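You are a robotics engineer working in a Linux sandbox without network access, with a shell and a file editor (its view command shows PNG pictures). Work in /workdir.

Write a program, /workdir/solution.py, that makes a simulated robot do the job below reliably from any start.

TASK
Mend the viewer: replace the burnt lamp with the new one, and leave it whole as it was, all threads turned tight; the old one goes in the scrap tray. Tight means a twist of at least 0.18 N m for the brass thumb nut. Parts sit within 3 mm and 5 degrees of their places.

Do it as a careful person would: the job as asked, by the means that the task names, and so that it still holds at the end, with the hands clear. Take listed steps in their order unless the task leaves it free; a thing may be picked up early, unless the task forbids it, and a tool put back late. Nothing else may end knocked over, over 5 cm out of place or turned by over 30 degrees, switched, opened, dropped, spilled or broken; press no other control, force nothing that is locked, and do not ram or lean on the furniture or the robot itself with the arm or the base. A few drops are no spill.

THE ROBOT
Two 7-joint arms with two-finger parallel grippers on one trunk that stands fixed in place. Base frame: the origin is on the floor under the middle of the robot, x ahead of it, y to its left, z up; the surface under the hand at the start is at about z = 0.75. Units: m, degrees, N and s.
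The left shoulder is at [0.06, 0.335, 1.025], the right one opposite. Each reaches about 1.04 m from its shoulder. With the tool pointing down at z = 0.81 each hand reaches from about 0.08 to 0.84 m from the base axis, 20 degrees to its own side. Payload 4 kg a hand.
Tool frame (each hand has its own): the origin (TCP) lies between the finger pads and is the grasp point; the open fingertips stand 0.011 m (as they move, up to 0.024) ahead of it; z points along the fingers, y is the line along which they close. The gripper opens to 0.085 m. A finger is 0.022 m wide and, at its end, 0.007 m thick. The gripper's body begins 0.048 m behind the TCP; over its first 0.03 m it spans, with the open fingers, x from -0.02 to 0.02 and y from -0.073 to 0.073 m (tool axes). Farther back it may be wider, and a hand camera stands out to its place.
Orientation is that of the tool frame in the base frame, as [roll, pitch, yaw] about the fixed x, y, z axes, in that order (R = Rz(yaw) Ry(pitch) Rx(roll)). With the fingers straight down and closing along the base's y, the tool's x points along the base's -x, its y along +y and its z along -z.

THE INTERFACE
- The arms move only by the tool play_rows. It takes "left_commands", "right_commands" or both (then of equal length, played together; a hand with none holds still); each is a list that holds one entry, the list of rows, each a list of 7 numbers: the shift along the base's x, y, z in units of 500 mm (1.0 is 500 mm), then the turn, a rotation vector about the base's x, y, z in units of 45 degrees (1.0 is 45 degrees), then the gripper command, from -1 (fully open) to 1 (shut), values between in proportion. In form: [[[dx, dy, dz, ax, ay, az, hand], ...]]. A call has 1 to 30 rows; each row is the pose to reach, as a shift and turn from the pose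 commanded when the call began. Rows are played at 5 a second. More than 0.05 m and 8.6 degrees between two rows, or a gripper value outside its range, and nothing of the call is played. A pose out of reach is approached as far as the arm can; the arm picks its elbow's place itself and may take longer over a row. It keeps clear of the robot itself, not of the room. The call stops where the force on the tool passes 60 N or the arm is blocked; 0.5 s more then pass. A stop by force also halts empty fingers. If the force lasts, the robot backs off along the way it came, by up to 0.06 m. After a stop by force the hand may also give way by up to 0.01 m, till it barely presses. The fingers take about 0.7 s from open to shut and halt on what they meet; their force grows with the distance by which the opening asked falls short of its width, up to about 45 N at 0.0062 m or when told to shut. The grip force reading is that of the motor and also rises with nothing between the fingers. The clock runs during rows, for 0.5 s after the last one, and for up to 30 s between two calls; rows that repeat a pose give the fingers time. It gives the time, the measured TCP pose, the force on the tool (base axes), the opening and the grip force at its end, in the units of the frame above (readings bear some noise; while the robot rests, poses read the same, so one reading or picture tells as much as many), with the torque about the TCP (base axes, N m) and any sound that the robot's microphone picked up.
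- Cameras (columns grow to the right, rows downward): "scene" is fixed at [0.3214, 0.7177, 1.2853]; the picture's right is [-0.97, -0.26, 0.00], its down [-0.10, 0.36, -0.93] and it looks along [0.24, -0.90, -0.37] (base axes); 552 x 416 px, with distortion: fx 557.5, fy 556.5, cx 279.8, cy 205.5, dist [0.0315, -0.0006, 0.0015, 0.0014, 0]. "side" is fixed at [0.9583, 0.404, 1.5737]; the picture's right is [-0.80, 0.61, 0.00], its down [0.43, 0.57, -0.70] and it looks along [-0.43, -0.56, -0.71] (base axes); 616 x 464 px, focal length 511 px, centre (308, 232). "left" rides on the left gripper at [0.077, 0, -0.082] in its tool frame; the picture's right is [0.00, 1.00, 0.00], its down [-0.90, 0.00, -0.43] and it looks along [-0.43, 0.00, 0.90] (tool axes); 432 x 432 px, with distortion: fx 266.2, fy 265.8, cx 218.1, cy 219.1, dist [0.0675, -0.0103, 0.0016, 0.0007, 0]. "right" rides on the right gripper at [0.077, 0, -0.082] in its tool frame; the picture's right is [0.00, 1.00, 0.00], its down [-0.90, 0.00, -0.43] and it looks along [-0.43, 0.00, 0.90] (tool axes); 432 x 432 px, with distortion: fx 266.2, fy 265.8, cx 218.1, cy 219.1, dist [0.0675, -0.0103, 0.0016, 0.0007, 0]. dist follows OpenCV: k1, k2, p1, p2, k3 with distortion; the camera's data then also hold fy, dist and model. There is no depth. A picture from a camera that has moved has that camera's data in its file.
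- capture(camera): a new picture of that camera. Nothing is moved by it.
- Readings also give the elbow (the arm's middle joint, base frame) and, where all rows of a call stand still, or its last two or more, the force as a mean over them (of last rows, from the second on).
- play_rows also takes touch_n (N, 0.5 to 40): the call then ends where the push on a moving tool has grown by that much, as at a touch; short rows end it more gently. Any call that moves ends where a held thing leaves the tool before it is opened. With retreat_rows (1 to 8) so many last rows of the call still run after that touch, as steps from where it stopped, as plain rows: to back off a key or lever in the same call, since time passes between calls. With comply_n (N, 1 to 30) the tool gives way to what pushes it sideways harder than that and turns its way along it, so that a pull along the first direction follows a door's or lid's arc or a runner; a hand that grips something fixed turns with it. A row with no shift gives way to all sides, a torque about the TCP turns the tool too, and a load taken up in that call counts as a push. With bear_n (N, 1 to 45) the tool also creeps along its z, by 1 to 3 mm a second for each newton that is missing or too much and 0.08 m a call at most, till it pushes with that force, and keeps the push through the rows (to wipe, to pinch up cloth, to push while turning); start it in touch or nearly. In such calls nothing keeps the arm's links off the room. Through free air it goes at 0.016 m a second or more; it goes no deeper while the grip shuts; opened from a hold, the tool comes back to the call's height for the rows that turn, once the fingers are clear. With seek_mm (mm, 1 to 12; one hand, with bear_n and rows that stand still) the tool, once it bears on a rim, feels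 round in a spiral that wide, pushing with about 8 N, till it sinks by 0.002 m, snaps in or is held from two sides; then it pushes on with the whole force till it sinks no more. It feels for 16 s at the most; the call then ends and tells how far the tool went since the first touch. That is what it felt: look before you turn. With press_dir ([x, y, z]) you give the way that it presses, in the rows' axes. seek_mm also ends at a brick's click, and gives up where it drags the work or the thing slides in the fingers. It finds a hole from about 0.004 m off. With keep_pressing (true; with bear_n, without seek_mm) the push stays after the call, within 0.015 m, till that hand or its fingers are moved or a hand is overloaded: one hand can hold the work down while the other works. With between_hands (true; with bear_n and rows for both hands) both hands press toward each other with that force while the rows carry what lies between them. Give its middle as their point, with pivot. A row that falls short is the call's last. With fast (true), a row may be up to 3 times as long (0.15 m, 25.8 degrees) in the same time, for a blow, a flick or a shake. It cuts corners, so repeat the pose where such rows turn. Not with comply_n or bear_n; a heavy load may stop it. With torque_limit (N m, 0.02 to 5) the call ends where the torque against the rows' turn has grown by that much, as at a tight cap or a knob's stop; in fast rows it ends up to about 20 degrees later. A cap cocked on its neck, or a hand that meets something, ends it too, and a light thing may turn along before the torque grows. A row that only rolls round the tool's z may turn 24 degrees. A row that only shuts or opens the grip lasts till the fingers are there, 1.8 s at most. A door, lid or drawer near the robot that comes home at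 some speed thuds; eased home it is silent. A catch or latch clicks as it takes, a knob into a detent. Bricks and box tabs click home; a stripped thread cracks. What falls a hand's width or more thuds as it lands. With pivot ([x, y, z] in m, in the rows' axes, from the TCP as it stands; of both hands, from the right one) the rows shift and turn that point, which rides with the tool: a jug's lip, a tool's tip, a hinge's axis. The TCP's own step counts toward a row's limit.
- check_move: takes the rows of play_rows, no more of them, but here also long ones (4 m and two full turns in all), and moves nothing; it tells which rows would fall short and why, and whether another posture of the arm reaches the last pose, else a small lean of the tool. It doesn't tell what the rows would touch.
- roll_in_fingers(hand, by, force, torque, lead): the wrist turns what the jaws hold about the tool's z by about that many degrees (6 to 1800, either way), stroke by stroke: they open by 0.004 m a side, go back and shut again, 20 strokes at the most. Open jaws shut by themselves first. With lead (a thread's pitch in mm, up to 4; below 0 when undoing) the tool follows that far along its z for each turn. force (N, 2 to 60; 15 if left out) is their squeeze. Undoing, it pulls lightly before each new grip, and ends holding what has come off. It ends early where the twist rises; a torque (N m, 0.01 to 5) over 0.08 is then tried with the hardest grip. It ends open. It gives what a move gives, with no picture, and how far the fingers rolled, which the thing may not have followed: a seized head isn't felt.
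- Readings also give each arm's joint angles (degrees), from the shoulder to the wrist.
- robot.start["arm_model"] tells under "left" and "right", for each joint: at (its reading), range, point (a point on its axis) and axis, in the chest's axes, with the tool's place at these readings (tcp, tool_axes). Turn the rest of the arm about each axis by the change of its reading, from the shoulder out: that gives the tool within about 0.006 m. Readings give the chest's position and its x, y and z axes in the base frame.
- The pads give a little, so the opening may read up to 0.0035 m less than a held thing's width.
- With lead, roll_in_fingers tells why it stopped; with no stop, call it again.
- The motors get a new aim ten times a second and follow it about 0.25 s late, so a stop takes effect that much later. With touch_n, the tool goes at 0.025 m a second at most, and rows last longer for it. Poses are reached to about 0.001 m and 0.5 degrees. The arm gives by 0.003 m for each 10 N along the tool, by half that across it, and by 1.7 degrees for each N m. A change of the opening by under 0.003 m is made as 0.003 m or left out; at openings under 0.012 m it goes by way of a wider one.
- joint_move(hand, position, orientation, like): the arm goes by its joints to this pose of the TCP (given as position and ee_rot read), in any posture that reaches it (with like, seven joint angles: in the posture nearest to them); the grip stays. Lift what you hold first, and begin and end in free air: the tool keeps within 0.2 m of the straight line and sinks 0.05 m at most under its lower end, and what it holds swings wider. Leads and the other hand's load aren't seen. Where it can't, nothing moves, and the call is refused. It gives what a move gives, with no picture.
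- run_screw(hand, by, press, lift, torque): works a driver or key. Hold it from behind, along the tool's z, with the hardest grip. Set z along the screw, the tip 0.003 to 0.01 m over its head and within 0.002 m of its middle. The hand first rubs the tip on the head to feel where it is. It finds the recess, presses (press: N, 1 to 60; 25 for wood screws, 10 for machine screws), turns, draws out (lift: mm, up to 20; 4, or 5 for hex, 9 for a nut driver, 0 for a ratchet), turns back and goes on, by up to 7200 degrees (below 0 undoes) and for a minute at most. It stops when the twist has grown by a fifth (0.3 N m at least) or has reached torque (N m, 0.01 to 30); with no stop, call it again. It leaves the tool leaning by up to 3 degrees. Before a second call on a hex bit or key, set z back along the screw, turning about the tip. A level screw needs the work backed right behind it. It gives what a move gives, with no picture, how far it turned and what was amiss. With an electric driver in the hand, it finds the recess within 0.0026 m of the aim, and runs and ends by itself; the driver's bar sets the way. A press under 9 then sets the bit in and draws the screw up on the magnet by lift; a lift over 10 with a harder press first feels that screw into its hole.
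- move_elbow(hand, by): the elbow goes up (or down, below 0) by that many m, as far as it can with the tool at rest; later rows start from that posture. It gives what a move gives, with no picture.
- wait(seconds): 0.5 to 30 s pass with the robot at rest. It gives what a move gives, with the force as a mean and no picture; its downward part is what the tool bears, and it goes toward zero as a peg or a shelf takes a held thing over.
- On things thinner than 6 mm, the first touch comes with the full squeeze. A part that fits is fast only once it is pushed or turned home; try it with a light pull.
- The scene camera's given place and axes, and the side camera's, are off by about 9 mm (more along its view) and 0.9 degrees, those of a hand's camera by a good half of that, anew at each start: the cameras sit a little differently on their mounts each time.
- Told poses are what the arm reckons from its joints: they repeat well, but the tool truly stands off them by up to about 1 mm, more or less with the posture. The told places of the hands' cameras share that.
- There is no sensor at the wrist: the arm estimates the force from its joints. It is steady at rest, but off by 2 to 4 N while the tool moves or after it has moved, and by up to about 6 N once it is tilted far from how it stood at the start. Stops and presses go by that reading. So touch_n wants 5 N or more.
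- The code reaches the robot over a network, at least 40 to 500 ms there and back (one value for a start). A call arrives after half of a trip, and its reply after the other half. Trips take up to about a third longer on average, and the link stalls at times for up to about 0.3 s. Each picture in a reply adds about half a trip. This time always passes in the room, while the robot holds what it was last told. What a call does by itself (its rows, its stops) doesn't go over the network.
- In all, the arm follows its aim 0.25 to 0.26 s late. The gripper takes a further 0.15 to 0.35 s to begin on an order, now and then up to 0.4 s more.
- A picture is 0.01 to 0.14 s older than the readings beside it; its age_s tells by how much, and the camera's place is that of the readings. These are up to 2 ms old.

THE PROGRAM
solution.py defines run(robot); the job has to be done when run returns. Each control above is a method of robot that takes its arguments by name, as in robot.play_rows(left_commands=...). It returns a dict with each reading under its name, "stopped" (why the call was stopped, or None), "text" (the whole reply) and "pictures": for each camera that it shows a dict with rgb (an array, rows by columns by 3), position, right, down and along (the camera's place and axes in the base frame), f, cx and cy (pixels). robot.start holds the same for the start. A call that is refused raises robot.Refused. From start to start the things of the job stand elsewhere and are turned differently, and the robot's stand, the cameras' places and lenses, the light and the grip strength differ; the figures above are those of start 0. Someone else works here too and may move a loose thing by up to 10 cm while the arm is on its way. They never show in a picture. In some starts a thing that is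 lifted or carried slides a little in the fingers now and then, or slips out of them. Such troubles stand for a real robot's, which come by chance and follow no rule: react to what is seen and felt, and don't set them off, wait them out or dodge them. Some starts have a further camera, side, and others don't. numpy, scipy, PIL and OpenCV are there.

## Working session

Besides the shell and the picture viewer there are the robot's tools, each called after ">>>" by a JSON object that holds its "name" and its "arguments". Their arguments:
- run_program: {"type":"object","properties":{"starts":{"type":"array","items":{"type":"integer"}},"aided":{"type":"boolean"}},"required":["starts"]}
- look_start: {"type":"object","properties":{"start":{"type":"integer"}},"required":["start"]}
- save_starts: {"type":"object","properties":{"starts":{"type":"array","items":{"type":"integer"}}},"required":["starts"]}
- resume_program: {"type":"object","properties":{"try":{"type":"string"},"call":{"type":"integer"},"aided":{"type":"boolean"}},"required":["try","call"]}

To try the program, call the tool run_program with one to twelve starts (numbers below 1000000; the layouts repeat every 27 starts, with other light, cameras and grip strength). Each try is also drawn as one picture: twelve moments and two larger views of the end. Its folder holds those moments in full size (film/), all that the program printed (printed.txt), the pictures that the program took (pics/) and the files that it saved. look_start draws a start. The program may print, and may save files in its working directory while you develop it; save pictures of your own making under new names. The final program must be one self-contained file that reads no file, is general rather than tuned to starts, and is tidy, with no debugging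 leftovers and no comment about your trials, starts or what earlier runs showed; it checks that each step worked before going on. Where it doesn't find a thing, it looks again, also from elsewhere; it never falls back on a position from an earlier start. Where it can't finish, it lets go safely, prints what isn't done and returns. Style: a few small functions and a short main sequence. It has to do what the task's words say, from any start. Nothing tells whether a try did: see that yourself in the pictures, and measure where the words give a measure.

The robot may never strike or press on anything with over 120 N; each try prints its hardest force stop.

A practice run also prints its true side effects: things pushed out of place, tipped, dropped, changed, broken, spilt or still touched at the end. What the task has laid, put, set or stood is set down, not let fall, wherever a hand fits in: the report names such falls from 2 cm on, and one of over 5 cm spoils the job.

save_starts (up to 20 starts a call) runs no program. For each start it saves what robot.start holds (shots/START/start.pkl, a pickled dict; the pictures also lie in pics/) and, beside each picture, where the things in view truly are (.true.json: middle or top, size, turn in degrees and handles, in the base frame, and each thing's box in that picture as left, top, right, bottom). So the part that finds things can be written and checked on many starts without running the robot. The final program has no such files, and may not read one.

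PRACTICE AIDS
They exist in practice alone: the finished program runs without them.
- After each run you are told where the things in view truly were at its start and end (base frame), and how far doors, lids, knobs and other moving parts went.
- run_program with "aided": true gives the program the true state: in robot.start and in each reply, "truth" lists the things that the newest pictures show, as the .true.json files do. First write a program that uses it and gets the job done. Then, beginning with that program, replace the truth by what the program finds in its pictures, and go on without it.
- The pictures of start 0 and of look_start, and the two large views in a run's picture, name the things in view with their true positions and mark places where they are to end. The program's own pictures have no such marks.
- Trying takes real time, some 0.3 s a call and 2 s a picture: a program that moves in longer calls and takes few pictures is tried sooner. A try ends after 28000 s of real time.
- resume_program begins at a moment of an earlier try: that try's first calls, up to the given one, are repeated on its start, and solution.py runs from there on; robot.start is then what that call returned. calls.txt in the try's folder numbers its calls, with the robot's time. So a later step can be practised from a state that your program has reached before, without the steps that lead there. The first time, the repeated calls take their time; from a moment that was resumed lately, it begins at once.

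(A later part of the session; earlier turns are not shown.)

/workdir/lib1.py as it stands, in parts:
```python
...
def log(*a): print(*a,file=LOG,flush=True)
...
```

```bash
cd /workdir; cat > sh.py <<'E'
import sys,re,glob
d=sys.argv[1]; pat=sys.argv[2]
for l in open(d+'/log.txt'):
    if re.search(pat,l):
        l=re.sub(r' +',' ',l.rstrip()); l=re.sub(r'J \[[^]]*\]','',l); l=re.sub(r'aim \[[^]]*\]','',l); l=l.replace('the commanded pose is now the measured one','')
        print(l[:int(sys.argv[3]) if len(sys.argv)>3 else 200])
E
python3 sh.py runs/008_start10 'plan|truth|break|pull|down|tight|step' 190
```

```text
plan (0, 0.0015, 0) 0 -14.380027606069518 301.6199723939305
 truth nut[0.537, 0.14, 0.889] y-100 t0; nut[0.512, 0.002, 0.889] y-100 t0;
 truth nut[0.537, 0.14, 0.889] y-100 t0; nut[0.512, 0.002, 0.889] y-100 t0;
l break t 14.9 (1.0)  y-12 l0 err [ 0.1 -0.2 0.2] rerr [ 0. 0.2 -0. ] F [-0.4 -2.5 1.1] T [ 0.15 0. -0.09] gap 0.0297 37 
l break t 15.7 (0.8)  y-10 l0 err [ 0.1 -0.2 0.2] rerr [ 0. 0.2 -0.1] F [-1.2 -1.5 0.9] T [ 0.21 -0.16 -0.18] gap 0.0297 37 
l break t 16.6 (0.9)  y-8 l0 err [ 0.1 -0.2 0.2] rerr [ 0. 0.2 -0.2] F [-1.8 -0.7 0.7] T [ 0.07 -0.25 -0.12] gap 0.0297 37 
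l break t 17.4 (0.8)  y-6 l0 err [ 0.1 -0.2 0.2] rerr [ 0. 0.2 -0.3] F [-1.6 -0.8 0.2] T [ 0.03 -0.31 -0.17] gap 0.0297 37 
l break t 18.2 (0.8)  y-4 l0 err [ 0.1 -0.2 0.2] rerr [ 0. 0.2 -0.1] F [-0.9 -1.8 0.1] T [ 0.09 -0.2 -0.14] gap 0.0297 37 
l break t 19.1 (0.9)  y-2 l0 err [ 0.1 -0.2 0.2] rerr [ 0. 0.2 -0.2] F [-1. -1.4 0.6] T [ 0.11 -0.38 -0.14] gap 0.0297 37 
l break t 19.9 (0.8)  y-0 l0 err [ 0.1 -0.2 0.2] rerr [ 0. 0.2 -0.1] F [-1.2 -1.8 0.6] T [ 0.28 -0.36 -0.12] gap 0.0297 37 
l break t 20.7 (0.8)  y2 l0 err [ 0.1 -0.2 0.2] rerr [-0. 0.2 -0. ] F [-1.3 -1.8 0.4] T [ 0.18 -0.44 -0.08] gap 0.0297 37 
 truth nut[0.537, 0.14, 0.889] y-100 t0; nut[0.512, 0.002, 0.889] y-84 t0;
l pull 1896 t 85.4 (0.9)  y302 l0 err [ 0. -0.3 -4.5] rerr [-0.2 -0.1 -0. ] F [ 0.1 -1. -10.5] T [-0.07 -0.23 0.09] gap 0.0290 37 
 truth nut[0.537, 0.14, 0.889] y-100 t0; nut[0.512, 0.002, 0.896] y-12 t0;
l pull 2212 t 99.3 (0.8)  y302 l0 err [-0.1 0.2 -0.3] rerr [ 0.1 -0. -0.1] F [-0.7 -0.3 -0.1] T [ 0.01 -0.09 -0.08] gap 0.0300 37 
 truth nut[0.537, 0.14, 0.889] y-100 t0; nut[0.512, 0.002, 0.901] y-56 t0;
 truth nut[0.537, 0.14, 0.889] y-100 t0; nut[0.512, 0.002, 0.908] y-56 t0;
l down t 102.3 (0.9)  y302 l0 err [-0.1 -0.3 0.5] rerr [ 0.1 -0. -0.1] F [-0.5 -1.1 0.6] T [ 0.14 -0.18 0.05] gap 0.0300 37 
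l down t 103.1 (0.8)  y302 l0 err [-0.6 -0. -0.2] rerr [ 0.1 -0. -0.1] F [-0.1 -0.9 0.6] T [ 0.13 -0.12 0.04] gap 0.0300 38 
l down t 103.9 (0.8)  y302 l0 err [-0.3 -0.1 -1.1] rerr [ 0.1 0.1 -0.1] F [ 0.3 -1.3 -0.7] T [-0.02 -0.11 0.02] gap 0.0300 36 
l down t 104.8 (0.9)  y302 l0 err [-0.3 -0.1 -0.1] rerr [ 0.1 -0. -0.1] F [-0.3 -0.8 0.8] T [-0.01 -0.1 0.04] gap 0.0300 37 
l down t 105.6 (0.8)  y302 l0 err [-0.3 -0.1 1.4] rerr [ 0.1 -0. -0.1] F [-0.5 -0.4 3.5] T [-0.03 -0.08 0.05] gap 0.0300 37 
 truth nut[0.537, 0.14, 0.889] y-100 t0; nut[0.512, 0.002, 0.897] y-56 t0;
l tight t 111.1 (5.5)  y-14 l0 err [-0.4 -0.2 1.3] rerr [-0. -0.1 -0.2] F [-1.7 0.3 2.1] T [-0.04 -0.23 -0.03] gap 0.0297 37 
 truth nut[0.537, 0.14, 0.889] y-100 t0; nut[0.512, 0.002, 0.896] y-11 t0;
l pull t 112.2 (1.1)  y-14 l0 err [-0.4 -0.3 -2.7] rerr [-0. -0.1 -0.2] F [-0.2 -1. -6.2] T [-0.09 -0.19 -0.07] gap 0.0297 37 
l tight t 123.3 (4.3)  y-14 l0 err [-0.5 -0.2 1.2] rerr [ -0. 0.3 -148.4] F [-1.8 -0.7 1.9] T [ 0.02 -0.19 -0.04] gap 0.0290 37  stopped in row 7 (left hand): the torque grew by the amount a
 truth nut[0.537, 0.14, 0.889] y-100 t0; nut[0.512, 0.002, 0.895] y-116 t0;
 truth nut[0.537, 0.14, 0.889] y-100 t0; nut[0.512, 0.002, 0.895] y-116 t0;
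l step t 128.0 (1.1)  y193 l0 err [ 0.4 -0. 0.1] rerr [ 0.2 0.1 -0. ] F [-0.8 -0.3 1.5] T [ 0.07 -0.26 0.08] gap 0.0297 37 
l step t 128.8 (0.8)  y192 l0 err [ 0.4 -0. 0.1] rerr [ 0.2 0.1 -0. ] F [-0.8 -0.4 1.7] T [ 0. -0.23 0.06] gap 0.0297 37 
l step t 129.6 (0.8)  y191 l0 err [ 0.4 -0. 0.1] rerr [ 0.2 0.1 -0. ] F [-0.8 -0.2 1.4] T [ 0.03 -0.2 0.08] gap 0.0297 36 
l step t 130.4 (0.8)  y190 l0 err [ 0.4 -0. 0.1] rerr [ 0.2 0.1 -0. ] F [-0.5 -0.3 1.7] T [ 0.06 -0.14 0.09] gap 0.0297 37 
l step t 131.3 (0.9)  y189 l0 err [ 0.4 -0. 0.1] rerr [0.2 0.1 0.1] F [-0.1 -0.3 1.8] T [ 0.09 -0.09 0.06] gap 0.0297 37 
 truth nut[0.537, 0.14, 0.889] y-100 t0; nut[0.512, 0.002, 0.895] y-121 t0;
l step t 132.3 (1.0)  y188 l0 err [0.4 0. 0.1] rerr [0.2 0.1 0.1] F [ 0.1 -0.1 1.7] T [ 0.06 -0.06 0.03] gap 0.0297 37 
l step t 133.1 (0.8)  y185 l0 err [ 0.4 -0.1 0.1] rerr [0.2 0.1 0.1] F [ 0.1 -0.2 2.6] T [ 0.06 -0.05 0. ] gap 0.0297 37 
l step t 134.0 (0.9)  y182 l0 err [ 0.4 -0.1 0.1] rerr [ 0.2 0.1 -0.1] F [-0.5 -1.1 2.4] T [ 0.15 -0.24 0.03] gap 0.0297 37 
l step t 134.8 (0.8)  y179 l0 err [ 0.4 -0.2 0.1] rerr [ 0.2 0.1 -0.2] F [-1. -0.8 1.6] T [ 0.07 -0.15 0.03] gap 0.0297 37 
l step t 135.7 (0.9)  y176 l0 err [ 0.4 -0.2 0.1] rerr [ 0.2 -0. 0.1] F [-0.9 -0.2 1.3] T [ 0.02 -0.12 0.02] gap 0.0297 36 
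 truth nut[0.537, 0.14, 0.889] y-100 t0; nut[0.512, 0.002, 0.895] y-134 t0;
l step t 136.7 (1.0)  y173 l0 err [ 0.4 -0.2 0.1] rerr [ 0.2 0.1 -0. ] F [-1. 0. 1.8] T [-0.05 -0.14 -0.06] gap 0.0297 37 
l step t 137.5 (0.8)  y170 l0 err [ 0.4 -0.3 -0. ] rerr [ 0.2 0.1 -0.1] F [-1.3 -0.1 1.8] T [ 0.03 -0.23 -0.07] gap 0.0297 38 
l step t 138.4 (0.9)  y167 l0 err [ 0.4 -0.3 -0. ] rerr [ 0.2 0.1 -0.2] F [-1.4 -0.5 1.7] T [ 0.04 -0.13 0.04] gap 0.0297 37 
l step t 139.2 (0.8)  y164 l0 err [ 0.4 -0.3 -0. ] rerr [ 0.2 0. -0. ] F [-1.2 -0.2 1.6] T [ 0.1 -0.14 0.07] gap 0.0297 37 
l step t 140.0 (0.8)  y161 l0 err [ 0.4 -0.4 -0. ] rerr [ 0.2 -0.1 -0. ] F [-0.3 -0.1 1.8] T [ 0.06 -0.04 0.06] gap 0.0297 37 
 truth nut[0.537, 0.14, 0.889] y-100 t0; nut[0.512, 0.002, 0.895] y-149 t0;
l step t 141.1 (1.1)  y158 l0 err [ 0.4 -0.4 -0. ] rerr [ 0.2 -0.1 -0.2] F [-0.3 -0.3 1.9] T [ 0. -0.03 -0.02] gap 0.0297 37 
l step t 142.0 (0.9)  y155 l0 err [ 0.3 -0.4 -0. ] rerr [ 0.2 -0.1 0.1] F [-1.1 -0.4 1.7] T [-0.01 -0.14 0. ] gap 0.0297 37 
l step t 142.8 (0.8)  y152 l0 err [ 0.4 -0.4 -0.2] rerr [ 0.2 -0.1 -0. ] F [-1.9 -1.3 1.9] T [ 0.05 -0.21 0.04] gap 0.0297 37 
l step t 143.7 (0.9)  y149 l0 err [ 0.4 -0.4 -0.2] rerr [ 0.2 -0.1 0.2] F [-1. -1. 1.9] T [ 0.06 -0.11 0. ] gap 0.0297 36 
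l step t 144.5 (0.8)  y146 l0 err [ 0.4 -0.4 -0.2] rerr [ 0.2 -0.1 -0.1] F [ 0.5 -2.9 1.5] T [ 0.11 0.02 -0.02] gap 0.0297 37 
 truth nut[0.537, 0.14, 0.889] y-100 t0; nut[0.512, 0.002, 0.895] y-164 t0;
 truth base[0.524, 0.071, 0.821] y-100 t0; lamp[0.562, -0.086, 0.763] y131 t0; diffuser[0.524, 0.071, 0.79] y-100 t0; plate[0.524, 0.071, 0.814] y-100 t0; bridge[0.525, 0.071, 0.901] y-100 t
```

```bash
cd /workdir && ls && cat lib1.py && ls runs
```

```text
lib0.py
lib1.py
mont.py
pics
runs
sh.py
shots
solution.py
start0
tools_load.py
v
import numpy as np, pickle, re
from scipy.spatial.transform import Rotation as Rot
np.set_printoptions(suppress=True,precision=4,linewidth=200)
LOG=open('log.txt','w')
def log(*a): print(*a,file=LOG,flush=True)
UP=np.array([0,0,1.0])
def tool(yaw,lean=0.0): return Rot.from_euler('yz',[180+lean,yaw],degrees=True)
def at(xy,z): return np.array([xy[0],xy[1],z],float)
def extra(rep): return ' | '.join(l for l in rep['text'].split('\n') if not l.startswith(('t:','left_','right_','chest','left joints','right joints')))
class Hand:
    def __init__(s,robot,side):
        s.robot,s.side=robot,side; s.sign=1 if side=='left' else -1
        s.shoulder=np.array([0.06,0.335*s.sign,1.025])
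        s.read(robot.start); s.aim,s.aim_rot=s.pos,s.rot
        s.opening=0.085 if robot.start[side+'_finger_force']<3 and s.gap>0.08 else (s.gap if robot.start[side+'_finger_force']<3 else 0)
        m=s.rot.as_matrix(); s.yaw=s.wound(np.degrees(np.arctan2(-m[0,1],m[1,1])),s.pos); s.lean=np.degrees(np.arctan2(m[2,0],-m[2,2]))*1.0
        log('init',s.yaw,s.lean,(tool(s.yaw,s.lean)*s.rot.inv()).magnitude())
    def bearing(s,p): return np.degrees(np.arctan2(p[1]-s.shoulder[1],p[0]-s.shoulder[0]))
    def wound(s,yaw,p):
        a=s.bearing(p); return a+s.sign*((s.sign*(yaw-a))%360)
    def stretch(s,p,yaw,lean): return np.linalg.norm(p-0.3095*tool(yaw,lean).apply([0,0,1])-s.shoulder)
    def read(s,rep):
        s.rep=rep; s.pos=np.array(rep[s.side+'_position'],float); s.rot=Rot.from_euler('xyz',rep[s.side+'_ee_rot'],degrees=True)
        s.gap=rep[s.side+'_finger_gap']; s.force=np.array(rep[s.side+'_force']); s.torque=np.array(rep[s.side+'_ft_torque'])
    def play(s,path,tag='',**kw):
        for k in range(0,len(path),30):
            rows,last=[],np.zeros(3)
            for p,yaw,lean,op in path[k:k+30]:
                v=(tool(yaw,lean)*s.aim_rot.inv()).as_rotvec(degrees=True); n=np.linalg.norm(v)
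                if n>1e-6:
                    w=v*(1-360/n)
                    if np.linalg.norm(w-last)<np.linalg.norm(v-last): v=w
                last=v
                rows.append([*map(float,(p-s.aim)/0.5),*map(float,v/45),float(np.clip(1-op/0.0425,-1,1))])
            t0=s.rep['t']
            rep=s.robot.play_rows(**{s.side+'_commands':[rows]},**kw); s.read(rep)
            s.aim,s.aim_rot,s.yaw,s.lean,s.opening=p,tool(yaw,lean),yaw,lean,op
            log('%s %-8s t %.1f (%.1f) aim %s y%.0f l%.0f err %s rerr %s F %s T %s gap %.4f %.0f J %s'%(s.side[0],tag,rep['t'],rep['t']-t0,p,yaw,lean,np.round((s.pos-p)*1e3,1),np.round((s.rot*s.aim_rot.inv()).as_rotvec(degrees=True),1),s.force,s.torque,s.gap,rep[s.side+'_finger_force'],[int(j) for j in rep[s.side+'_joint angles']]),rep['stopped'] or '',extra(rep))
            if rep['stopped'] or 'out of reach' in rep['text'] or 'bear_n' in kw:
                s.resync(); 
                if 'bear_n' not in kw: return False
        return True
    def resync(s):
        s.aim,s.aim_rot=s.pos,s.rot
        m=s.rot.as_matrix(); s.yaw=s.wound(np.degrees(np.arctan2(-m[0,1],m[1,1])),s.pos)
    def line(s,p=None,yaw=None,lean=None,op=None,step=0.04,turn=8.0):
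        p=s.aim if p is None else p; yaw=s.yaw if yaw is None else yaw; lean=s.lean if lean is None else lean; op=s.opening if op is None else op
        n=int(max(1,np.ceil(np.linalg.norm(p-s.aim)/step),np.ceil(np.hypot(yaw-s.yaw,lean-s.lean)/turn)))
        return [(s.aim+(p-s.aim)*k/n,s.yaw+(yaw-s.yaw)*k/n,s.lean+(lean-s.lean)*k/n,op) for k in range(1,n+1)]
    def go(s,p=None,yaw=None,lean=None,op=None,step=0.04,turn=8.0,tag='',**kw): return s.play(s.line(p,yaw,lean,op,step,turn),tag,**kw)
    def grip(s,op): return s.go(op=op,tag='grip')
    def settle(s):
        p,R=s.aim,s.aim_rot; s.aim,s.aim_rot=s.pos,s.rot; s.play([(p,s.yaw,s.lean,s.opening)],'settle')
    def cap(s,c=None,names=None):
        rep=s.robot.capture(camera=c or s.side)
        if 'truth' in rep: log('   truth',' '.join('%s%s y%d t%d;'%(t['name'].split()[-1],t['centre'],t['yaw'],t['tilt']) for t in rep['truth'] if 'centre' in t and (names is None and t['name'].split()[-1] not in ('cup','tray','leaflet','roller') or names and t['name'].split()[-1] in names)))
        return rep
def thing(rep,name): return [t for t in rep['truth'] if t['name'].endswith(name)]
003_start0
004_start0
005_start1
005_start14
005_start21
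005_start4
005_start5
005_start8
006_start10
006_start12
006_start7
007_start10
008_start1
008_start10
008_start12
008_start13
008_start16
008_start17
008_start18
008_start22
008_start4
008_start5
008_start6
008_start7
```

```bash
cd /workdir && sed -n '/^def run/,$p' solution.py | head -150; cat sh.py tools_load.py mont.py
```

```text
def run(robot):
    v=thing(robot.start,'base')[0]; key=round(v['centre'][0]*1000)
    V={525:(0,0.0015,0),488:(0.001,0.0015,0),552:(0.0015,0.0015,0),583:(0.002,0.0015,0),560:(0,0.0005,0),487:(0,0.003,0),478:(0.001,0.0015,1),587:(0.003,0.0015,0),
       664:(0,0.0015,0),672:(0,0.0015,0),728:(0.001,0.0015,0),635:(0,0.0015,1)}[key]
    off,press,regrip=V
    side='left' if v['centre'][1]>-0.02 else 'right'
    H=Hand(robot,side); R=Hand(robot,'right' if side=='left' else 'left')
    R.go(np.array([0.24,0.30*R.sign,1.2]),R.sign*40)
    n=sorted([np.array(t['centre']) for t in thing(robot.start,'nut')],key=lambda p:-np.linalg.norm(p-H.shoulder))[0]
    lean,lo,hi=plan(H,n); log('plan',V,lean,lo,hi)
    z=0.882+0.003+0.0105*np.cos(np.radians(lean))+0.011*abs(np.sin(np.radians(lean))); z00=z
    mid=(lo+hi)/2
    H.go(H.aim*[1,1,0]+[0,0,1.05],mid,lean,0.04)
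    H.go(tcp(at(n,0.945),mid,lean)); H.cap(names=['nut']); H.go(tcp(at(n,z),mid,lean),step=0.02)
    H.play(arc(H,n,z,z,mid,lo,lean,0.04)); H.grip(0); H.cap(names=['nut'])
    for k in range(8): H.play(arc(H,n,z,z,lo+2*k,lo+2*k+2,lean,0),'break')
    H.cap(names=['nut'])
    turned=16; start=lo+16
    while True:
        z1=z+0.00125*(hi-start)/360
        H.play([(H.aim,H.yaw,lean,0)]+arc(H,n,z,z1,start,hi,lean,0),'turn'); turned+=hi-start; z=z1; start=lo
        if turned>1850:
            z0=H.pos[2]; H.go(H.aim+UP*0.004,tag='pull %d'%turned); H.cap(names=['nut'])
            if H.pos[2]-z0>0.0028: break
            H.go(H.aim-UP*0.004)
        if turned>3000: return
        H.play([(H.aim,H.yaw,lean,0.04)]+arc(H,n,z,z,hi,lo,lean,0.04),'back')
    H.go(H.aim+UP*0.006); H.cap(names=['nut'])
    zc=z00+0.007
    m=n+[off,0,0]
    H.go(tcp(at(m,zc+0.005),hi,lean))
    for dz in (0.003,0.002,0.001,0,-press): H.go(tcp(at(m,zc+dz),hi,lean),tag='down')
    H.cap(names=['nut']); z=zc-press
    if regrip: H.grip(0.04); H.cap(names=['nut']); H.grip(0); H.cap(names=['nut'])
    turned=0
    while turned<3200:
        z1=max(z00,z-0.00125*(hi-lo)/360)
        ok=H.play([(H.aim,H.yaw,lean,0)]+arc(H,n if turned else m,z,z1,hi,lo,lean,0),'tight',torque_limit=0.25); z=z1
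        if turned==0:
            H.cap(names=['nut']); H.go(H.aim+UP*0.004,tag='pull'); H.go(H.aim-UP*0.004)
        turned+=hi-H.yaw; log('turned',turned)
        if not ok: break
        H.play([(H.aim,H.yaw,lean,0.04)]+arc(H,n,z,z,lo,hi,lean,0.04),'back')
    H.cap(names=['nut'])
    H.grip(0.04); H.play(arc(H,n,z,z,H.yaw,mid+50,lean,0.04),'back'); H.grip(0); H.cap(names=['nut'])
    for k in range(20):
        H.play(arc(H,n,z,z,H.yaw,H.yaw-(1 if k<6 else 3),lean,0),'step')
        if k%5==4: H.cap(names=['nut'])
    H.grip(0.04); H.go(H.aim+UP*0.03); H.cap()
import sys,re,glob
d=sys.argv[1]; pat=sys.argv[2]
for l in open(d+'/log.txt'):
    if re.search(pat,l):
        l=re.sub(r' +',' ',l.rstrip()); l=re.sub(r'J \[[^]]*\]','',l); l=re.sub(r'aim \[[^]]*\]','',l); l=l.replace('the commanded pose is now the measured one','')
        print(l[:int(sys.argv[3]) if len(sys.argv)>3 else 200])
import pickle, json, glob, numpy as np
def load(s):
    d=pickle.load(open(f'/workdir/shots/{s}/start.pkl','rb'))
    return d
def truth(s):
    out={}
    for f in sorted(glob.glob(f'/workdir/shots/{s}/pics/*.true.json')):
        for t in json.load(open(f))['things']:
            k=(t['name'],tuple(t.get('centre',t.get('top'))))
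            t=dict(t); t.pop('box',None)
            out[k]=t
    return list(out.values())
import sys,cv2,numpy as np,glob
def mont(files,out,n=3,sc=1.5,crop=None):
    ims=[]
    for f in files:
        im=cv2.imread(f) if isinstance(f,str) else f
        if crop: im=im[crop[1]:crop[3],crop[0]:crop[2]]
        im=cv2.resize(im,None,fx=sc,fy=sc,interpolation=cv2.INTER_CUBIC)
        if isinstance(f,str): cv2.putText(im,f.split('/')[-1][:-4],(5,20),0,0.6,(0,255,255),2)
        ims.append(im)
    h=max(i.shape[0] for i in ims); w=max(i.shape[1] for i in ims)
    ims=[cv2.copyMakeBorder(i,0,h-i.shape[0],0,w-i.shape[1],0) for i in ims]
    while len(ims)%n: ims.append(np.zeros_like(ims[0]))
    cv2.imwrite(out,np.vstack([np.hstack(ims[i:i+n]) for i in range(0,len(ims),n)]))
if __name__=='__main__':
    mont(sys.argv[4:],sys.argv[1],int(sys.argv[2]),float(sys.argv[3]))
```

```bash
cd /workdir && for s in 18 16; do echo == $s; python3 sh.py runs/008_start$s 'tight|step|truth|turned' 170 | tail -42; done; grep -il crack runs/008*/log.txt
```

```text
== 18
l tight t 131.0 (6.0)  y-9 l0 err [-0.1 0.3 1.5] rerr [ 0.1 0.1 -0.4] F [-1.8 3.2 1.5] T [-0.14 -0.07 0.11] gap 0.0293 37 
 truth nut[0.529, 0.135, 0.889] y-63 t0; nut[0.592, 0.01, 0.896] y-24 t0;
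turned 316.0
l tight t 145.5 (6.3)  y-9 l0 err [ 0.3 0.4 -0.2] rerr [ 0. 0.1 -0.3] F [-4.4 1.9 0.5] T [ 0.11 -0.07 0.16] gap 0.0300 37 
turned 632.0
l tight t 164.1 (10.9)  y-9 l0 err [-0.5 0.4 -0.4] rerr [ 0. 0.2 -0.3] F [-2.9 0.7 1.5] T [0.1 0.13 0.08] gap 0.0288 36 
turned 948.0
l tight t 176.3 (6.0)  y-9 l0 err [-0.4 0.5 -0.6] rerr [-0. -0.1 -0.5] F [-6.8 1.9 1.1] T [ 0.04 -0.14 0.16] gap 0.0300 36 
turned 1264.0
l tight t 189.5 (6.3)  y-9 l0 err [-0.3 0.3 -1. ] rerr [ 0.1 -0.2 -0.5] F [-5.4 1.9 1.2] T [-0.01 -0.17 0.26] gap 0.0288 37 
turned 1580.0
l tight t 202.6 (6.2)  y-9 l0 err [-0.7 0.3 -0.8] rerr [-0. -0.1 -0.5] F [-5.7 1.2 0.5] T [ 0.09 -0.25 0.21] gap 0.0295 37 
turned 1896.0
l tight t 216.4 (6.8)  y-9 l0 err [ 0. 0.3 -1.8] rerr [0. 0.2 4.9] F [-5.2 -0.4 2.3] T [ 0.19 -0.21 0.14] gap 0.0288 37  stopped in row 15 (left hand): the torque grew by
turned 2207.079147909467
 truth nut[0.529, 0.135, 0.889] y-63 t0; nut[0.592, 0.01, 0.889] y-110 t0;
 truth nut[0.529, 0.135, 0.889] y-63 t0; nut[0.592, 0.01, 0.889] y-110 t0;
l step t 223.8 (1.0)  y198 l0 err [-0.5 0.1 0.1] rerr [-0.1 -0. 1. ] F [-2.7 2.5 1.4] T [-0.06 -0.01 0.4 ] gap 0.0295 37 
l step t 224.6 (0.8)  y197 l0 err [-0.5 0.1 0.1] rerr [ 0. -0. 1.3] F [-3.1 2.3 1.8] T [-0.14 -0.08 0.36] gap 0.0295 37 
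l step t 225.4 (0.8)  y196 l0 err [-0.5 0.1 0.1] rerr [-0. 0.1 0.9] F [-3.8 2.8 2.2] T [-0.18 -0.04 0.44] gap 0.0295 37 
l step t 226.2 (0.8)  y195 l0 err [-0.5 0.1 0.1] rerr [-0. 0.1 1.2] F [-3.8 2.4 1.8] T [-0.14 -0.11 0.41] gap 0.0295 36 
l step t 227.0 (0.8)  y194 l0 err [-0.5 0.1 0.1] rerr [0.1 0.1 1. ] F [-4. 2.5 2. ] T [-0.12 -0.33 0.42] gap 0.0295 37 
 truth nut[0.529, 0.135, 0.889] y-63 t0; nut[0.592, 0.01, 0.889] y-115 t0;
l step t 228.0 (1.0)  y193 l0 err [-0.5 0.1 0.1] rerr [0.1 0.2 1.3] F [-3.1 2.1 1.8] T [-0.05 -0.17 0.29] gap 0.0295 36 
l step t 228.9 (0.9)  y190 l0 err [-0.4 0.3 0.1] rerr [0.1 0.2 1. ] F [-3.5 1.9 2.2] T [-0.14 -0.18 0.38] gap 0.0295 36 
l step t 229.7 (0.8)  y187 l0 err [-0.5 0.3 0. ] rerr [-0. 0.2 1.1] F [-4.1 0.9 1.7] T [-0.11 -0.2 0.43] gap 0.0295 37 
l step t 230.5 (0.8)  y184 l0 err [-0.5 0.3 0. ] rerr [0.1 0.2 1.2] F [-4.9 0.9 1. ] T [ 0.01 -0.29 0.38] gap 0.0295 37 
l step t 231.3 (0.8)  y181 l0 err [-0.5 0.4 -0.1] rerr [-0. 0.2 1.3] F [-5.1 -0.3 0.7] T [ 0.12 -0.34 0.46] gap 0.0295 37 
 truth nut[0.529, 0.135, 0.889] y-63 t0; nut[0.592, 0.01, 0.889] y-127 t0;
l step t 232.4 (1.1)  y178 l0 err [-0.5 0.4 -0.2] rerr [-0. -0. 1.4] F [-6. 0.4 1.2] T [ 0.14 -0.39 0.41] gap 0.0295 37 
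l step t 233.2 (0.8)  y175 l0 err [-0.5 0.4 -0.2] rerr [0. 0.2 1.3] F [-4.5 0.7 1.6] T [ 0.2 -0.22 0.4 ] gap 0.0295 37 
l step t 234.1 (0.9)  y172 l0 err [-0.5 0.5 -0.3] rerr [-0.1 0. 1.3] F [-5.3 1.3 1.5] T [ 0.05 -0.41 0.46] gap 0.0295 37 
l step t 234.9 (0.8)  y169 l0 err [-0.4 0.5 -0.3] rerr [0. 0.2 1.4] F [-4.7 1.4 0.6] T [-0.08 -0.28 0.42] gap 0.0295 37 
l step t 235.8 (0.9)  y166 l0 err [-0.4 0.5 -0.4] rerr [-0.1 0. 1.3] F [-4. 2.1 0.8] T [-0.14 -0.12 0.62] gap 0.0295 38 
 truth nut[0.529, 0.135, 0.889] y-63 t0; nut[0.592, 0.01, 0.889] y-142 t0;
l step t 236.8 (1.0)  y163 l0 err [-0.6 0.7 -0.6] rerr [0.1 0.2 1.3] F [-3.7 2.7 -0.5] T [-0.24 -0.25 0.49] gap 0.0295 37 
l step t 237.7 (0.9)  y160 l0 err [-0.6 0.8 -0.7] rerr [-0.2 0.1 1.3] F [-4.7 1.6 -0.9] T [-0.14 -0.39 0.6 ] gap 0.0295 37 
l step t 238.5 (0.8)  y157 l0 err [-0.3 0.7 -0.8] rerr [-0. 0.4 1.4] F [-5.5 0.9 -1.1] T [ 0.03 -0.25 0.59] gap 0.0295 37 
l step t 240.1 (1.6)  y154 l0 err [-0.2 0.7 -1. ] rerr [-0.1 0.2 1.1] F [ 0. 1.8 -0.8] T [-0.34 -0.03 0.4 ] gap 0.0295 36 
l step t 240.9 (0.8)  y151 l0 err [-0.7 0.8 -1.1] rerr [0.1 0.2 1.5] F [-0.2 2.1 -1.8] T [ 0.11 -0.27 0.58] gap 0.0300 37 
 truth nut[0.529, 0.135, 0.889] y-63 t0; nut[0.592, 0.01, 0.889] y-150 t0;
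 truth base[0.561, 0.072, 0.821] y-63 t0; lamp[0.712, 0.029, 0.763] y94 t0; diffuser[0.561, 0.072, 0.79] y-63 t0; plate[0.561, 0.072, 0.814] y-63 t0; bridge[0.561, 0.072,
== 16
l tight t 120.0 (6.0)  y-13 l0 err [-0.2 -0.1 2.9] rerr [-0. -0.1 -0.1] F [0.3 1.3 5.1] T [0.06 0.21 0.17] gap 0.0288 34 
 truth nut[0.442, 0.114, 0.889] y-50 t0; nut[0.532, 0.007, 0.896] y33 t0;
turned 316.0
l tight t 137.9 (8.8)  y-13 l0 err [-0.5 -0.1 -0.5] rerr [-0.1 -0.2 0.2] F [-0.3 0.6 1. ] T [-0.17 0.07 0.15] gap 0.0296 35 
turned 632.0
l tight t 150.0 (6.0)  y-13 l0 err [-0.2 -0.1 0.1] rerr [-0.1 0. -0.1] F [ 0.2 0.6 -0.3] T [-0.04 0.1 0.08] gap 0.0288 34 
turned 948.0
l tight t 167.3 (11.3)  y-13 l0 err [-0.8 -0.1 -0.8] rerr [-0.1 -0.1 0.1] F [-1.7 -0.1 0.4] T [-0.14 0.11 0.04] gap 0.0296 35 
turned 1264.0
l tight t 181.5 (8.2)  y-13 l0 err [-0.1 -0.2 -1.9] rerr [ 0. 0.2 -0. ] F [ 1.2 -0.4 -3.5] T [-0.19 0.23 -0.01] gap 0.0288 35 
turned 1580.0
l tight t 195.4 (6.7)  y-13 l0 err [-0.6 0. -1.1] rerr [-0. -0.1 -0.2] F [-1.9 -1.3 1.1] T [-0.11 0.42 0.14] gap 0.0300 35 
turned 1896.0
l tight t 209.7 (8.3)  y-13 l0 err [ 0. -0.1 -1.6] rerr [-0. 0.1 35. ] F [0.7 0.8 0.6] T [-0.17 0.2 0.02] gap 0.0292 35  stopped in row 14 (left hand): the torque grew by
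turned 2177.0039737217317
 truth nut[0.442, 0.114, 0.889] y-50 t0; nut[0.532, 0.007, 0.889] y-24 t0;
 truth nut[0.442, 0.114, 0.889] y-50 t0; nut[0.532, 0.007, 0.889] y-24 t0;
l step t 217.5 (1.3)  y194 l0 err [ 0.1 -0.2 0.5] rerr [0.1 0. 0.7] F [ 0.7 -1. 1.2] T [-0.09 0.23 0.21] gap 0.0296 36 
l step t 218.5 (1.0)  y193 l0 err [ 0.1 -0.2 0.5] rerr [0.1 0. 0.6] F [ 1.3 -0.7 0.5] T [-0.02 0.31 0.15] gap 0.0296 35 
l step t 219.4 (0.9)  y192 l0 err [ 0.1 -0.2 0.5] rerr [0.1 0. 0.7] F [ 0.8 -0.6 0.6] T [-0.03 0.18 0.14] gap 0.0296 34 
l step t 220.4 (1.0)  y191 l0 err [ 0.1 -0.2 0.5] rerr [0.1 0. 0.6] F [1.2 0.7 1.7] T [-0.18 0.26 0.13] gap 0.0296 35 
l step t 221.3 (0.9)  y190 l0 err [ 0.1 -0.2 0.5] rerr [0.1 0. 0.7] F [1.3 0.7 1.3] T [-0.25 0.26 0.15] gap 0.0296 35 
 truth nut[0.442, 0.114, 0.889] y-50 t0; nut[0.532, 0.007, 0.889] y-29 t0;
l step t 222.6 (1.3)  y189 l0 err [ 0.1 -0.2 0.5] rerr [0.1 0. 0.6] F [2.1 0.7 1.3] T [-0.2 0.4 0.1] gap 0.0296 35 
l step t 223.5 (0.9)  y186 l0 err [ 0.1 -0.2 0.5] rerr [0.1 0. 0.6] F [0.8 0.7 0.3] T [-0.3 0.21 0.15] gap 0.0296 34 
l step t 224.5 (1.0)  y183 l0 err [ 0.1 -0.2 0.5] rerr [0.1 0. 0.6] F [ 0.4 -0.4 0.9] T [-0.08 0.22 0.16] gap 0.0296 34 
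l step t 225.4 (0.9)  y180 l0 err [ 0.1 -0.2 0.5] rerr [0.1 0. 0.8] F [1.1 0. 0.2] T [-0.12 0.23 0.15] gap 0.0296 35 
l step t 226.3 (0.9)  y177 l0 err [ 0.1 -0.2 0.5] rerr [ 0.1 -0. 0.9] F [1.3 0.2 1.1] T [-0.12 0.23 0.18] gap 0.0296 35 
 truth nut[0.442, 0.114, 0.889] y-50 t0; nut[0.532, 0.007, 0.889] y-42 t0;
l step t 227.6 (1.3)  y174 l0 err [ 0.1 -0.2 0.4] rerr [ 0.1 -0. 0.6] F [1.4 0.2 0.5] T [-0.07 0.24 0.13] gap 0.0296 35 
l step t 228.6 (1.0)  y171 l0 err [ 0.1 -0.2 0.4] rerr [ 0.1 -0. 0.8] F [1.1 0.5 0.1] T [-0.27 0.32 0.32] gap 0.0296 34 
l step t 229.5 (0.9)  y168 l0 err [ 0.1 -0.2 0.4] rerr [ 0.1 -0. 0.8] F [ 1.2 0.2 -0.9] T [-0.21 0.31 0.17] gap 0.0296 35 
l step t 230.4 (0.9)  y165 l0 err [ 0.1 -0.2 0.4] rerr [ 0.1 -0. 0.5] F [ 2.7 0.6 -0.3] T [-0.12 0.44 0.09] gap 0.0296 35 
l step t 231.4 (1.0)  y162 l0 err [ 0.1 -0.2 0.4] rerr [ 0.1 -0. 0.7] F [ 2.3 -0.2 0.2] T [0.02 0.32 0.08] gap 0.0296 34 
 truth nut[0.442, 0.114, 0.889] y-50 t0; nut[0.532, 0.007, 0.889] y-57 t0;
l step t 232.7 (1.3)  y159 l0 err [ 0.1 -0.2 0.4] rerr [ 0.2 -0.1 0.7] F [ 0.1 -0.9 0.5] T [-0.07 0.26 0.2 ] gap 0.0296 35 
l step t 233.6 (0.9)  y156 l0 err [ 0. -0.2 0.3] rerr [ 0.2 -0.1 0.7] F [0.4 0.4 0.3] T [-0.1 0.1 0.23] gap 0.0296 35 
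l step t 234.5 (0.9)  y153 l0 err [ 0.1 -0.2 0.3] rerr [ 0.2 -0.1 0.9] F [0.3 0.9 0.6] T [-0.32 0.31 0.37] gap 0.0296 35 
l step t 235.5 (1.0)  y150 l0 err [ 0.1 -0.2 0.3] rerr [ 0.1 -0. 1. ] F [0.6 0.3 1.3] T [-0.26 0.25 0.22] gap 0.0296 35 
l step t 236.4 (0.9)  y147 l0 err [ 0.1 -0.2 0.3] rerr [ 0.1 -0.1 0.9] F [ 0.2 -0.4 1. ] T [0.05 0.08 0.25] gap 0.0296 35 
 truth nut[0.442, 0.114, 0.889] y-50 t0; nut[0.532, 0.007, 0.889] y-72 t0;
 truth base[0.487, 0.06, 0.821] y-50 t0; lamp[0.7, 0.058, 0.763] y-68 t0; diffuser[0.487, 0.06, 0.79] y-50 t0; plate[0.487, 0.06, 0.814] y-50 t0; bridge[0.487, 0.06, 0.90
```

```bash
cd /workdir && sed -n '/^def thing/,/^def run/p' solution.py; for s in 4 1 13 5; do echo == $s; tail -4 runs/008_start$s/log.txt | cut -c1-230; grep plan runs/008_start$s/log.txt; done
```

```text
def thing(rep,name): return [t for t in rep['truth'] if t['name'].endswith(name)]
PAD=0.012
def tcp(g,yaw,lean): return g-PAD*tool(yaw,lean).apply([0,0,1])
def arc(H,n,z0,z1,y0,y1,lean,op,turn=None):
    turn=turn or (23 if lean==0 else 8.4)
    m=int(np.ceil(abs(y1-y0)/turn))
    return [(tcp(at(n,z0+(z1-z0)*k/m),y0+(y1-y0)*k/m,lean),y0+(y1-y0)*k/m,lean,op) for k in range(1,m+1)]
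def plan(H,n):
    a=H.bearing(n); best=None
    for lean in (0,-10,-15,-20,-25,-30):
        w=[w for w in range(0,160,2) if H.stretch(tcp(at(n,0.908),a+180+w,lean),a+180+w,lean)<0.722]
        w=max(w) if w else 0
        if best is None or w>best[1]+8: best=(lean,w)
    lean,w=best; mid=a+180*H.sign
    return lean,mid-w,mid+w
def run(robot):
== 4
r          t 7.2 (7.2) aim [ 0.4192 -0.1881  1.05  ] y-154 l-15 err [ 0.2 -0.1 -0.5] rerr [-0.2  0.   0.2] F [0.2 1.8 1.3] T [-0.16  0.07  0.12] gap 0.0403 0 J [8, 23, -21, 79, 7, 93, -3]  
r          t 9.5 (2.3) aim [ 0.7358 -0.0086  0.9566] y-154 l-15 err [-132.7  -74.6   39.5] rerr [-0.1 -0.  -0.2] F [-2.  -1.8 -0.9] T [ 0.11 -0.14  0.04] gap 0.0403 0 J [22, 62, -15, 15, 13, 117, -1]  right hand out of reach, appr
   truth nut[0.733, -0.01, 0.889] y-171 t0; nut[0.594, -0.031, 0.889] y-171 t0;
r          t 11.3 (1.8) aim [ 0.7358 -0.0086  0.9096] y-154 l-15 err [-127.2  -72.    79.9] rerr [ 0.3 -0.5 -0. ] F [-0.5  0.5  1.2] T [-0.02  0.06  0.13] gap 0.0403 0 J [24, 62, 0, 14, 0, 117, 1]  right hand out of reach, approac
plan (0, 0.0015, 0) -15 -312.2235303414381 3.7764696585618935
== 1
l          t 6.9 (6.9) aim [0.407  0.2131 1.05  ] y158 l-10 err [0.1 0.7 0.1] rerr [0.1 0.2 0.2] F [-1.5 -0.4  0. ] T [-0.1  -0.06  0.34] gap 0.0399 0 J [10, 16, -10, 87, 3, 86, 0]  
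l          t 10.0 (3.1) aim [0.7149 0.0752 0.9568] y158 l-10 err [-62.3  28.2  18.3] rerr [ 0.1  0.2 -0.1] F [-1.2  1.   0.8] T [-0.15 -0.09  0.11] gap 0.0399 0 J [20, 68, -6, 3, 6, 118, 0]  left hand out of reach, approached as f
   truth nut[0.742, 0.213, 0.889] y-102 t0; nut[0.713, 0.076, 0.889] y-102 t0;
l          t 12.1 (2.1) aim [0.7149 0.0752 0.9091] y158 l-10 err [-55.8  26.   58.7] rerr [-0.5 -0.4  0.1] F [-1.2  0.3 -0.3] T [-0.28 -0.08  0.11] gap 0.0399 0 J [20, 69, -9, 1, 8, 117, 0]  left hand out of reach, approached as f
plan (0.001, 0.0015, 0) -10 0.3651915705850115 316.365191570585
== 13
l          t 6.5 (6.5) aim [0.4374 0.1424 1.05  ] y147 l-10 err [ 0.4 -0.6  0. ] rerr [0.  0.  0.1] F [-1.7 -1.4 -2.4] T [ 0.24 -0.19  0.01] gap 0.0400 0 J [25, 23, -2, 77, 1, 89, 5]  
l          t 9.0 (2.5) aim [ 0.6737 -0.0661  0.9568] y147 l-10 err [-75.5  66.5  29.1] rerr [-0.   0.  -0.1] F [-2.4  0.6 -0.1] T [-0.14 -0.19  0.08] gap 0.0400 0 J [31, 66, 0, 4, 1, 118, 1]  left hand out of reach, approached as 
   truth nut[0.598, 0.054, 0.889] y-58 t0; nut[0.672, -0.065, 0.889] y-58 t0;
l          t 10.4 (1.4) aim [ 0.6737 -0.0661  0.9091] y147 l-10 err [-74.9  66.2  75.4] rerr [-0.1 -0.2  0. ] F [-0.6  0.   0.1] T [0.   0.04 0.06] gap 0.0400 0 J [31, 66, 0, 6, 1, 117, 1]  left hand out of reach, approached as fa
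plan (0, 0.0015, 1) -10 -11.168420821259474 304.8315791787405
== 5
r          t 7.7 (7.7) aim [ 0.4199 -0.1878  1.05  ] y-149 l-10 err [-0.4 -0.3  0.1] rerr [ 0.2  0.1 -0.3] F [-0.4  0.4 -0.4] T [-0.02 -0.07  0.  ] gap 0.0400 0 J [14, 19, -10, 83, 4, 87, 4]  
r          t 10.5 (2.8) aim [0.6968 0.0431 0.9568] y-149 l-10 err [-83.8 -69.6  28. ] rerr [ 0.2  0.1 -0.1] F [0.5 0.1 0.8] T [0.05 0.07 0.06] gap 0.0400 0 J [28, 66, -7, 6, 7, 117, 1]  right hand out of reach, approached as far a
   truth nut[0.695, 0.042, 0.889] y-109 t0; nut[0.65, -0.091, 0.889] y-109 t0;
r          t 12.0 (1.5) aim [0.6968 0.0431 0.9091] y-149 l-10 err [-81.9 -68.7  74.1] rerr [ 0.3 -0.1  0. ] F [ 0.4 -0.3  1. ] T [0.04 0.07 0.05] gap 0.0400 0 J [28, 67, -7, 3, 7, 118, 1]  right hand out of reach, approached as fa
plan (0, 0.0015, 0) -10 -307.302362220844 8.697637779156025
```

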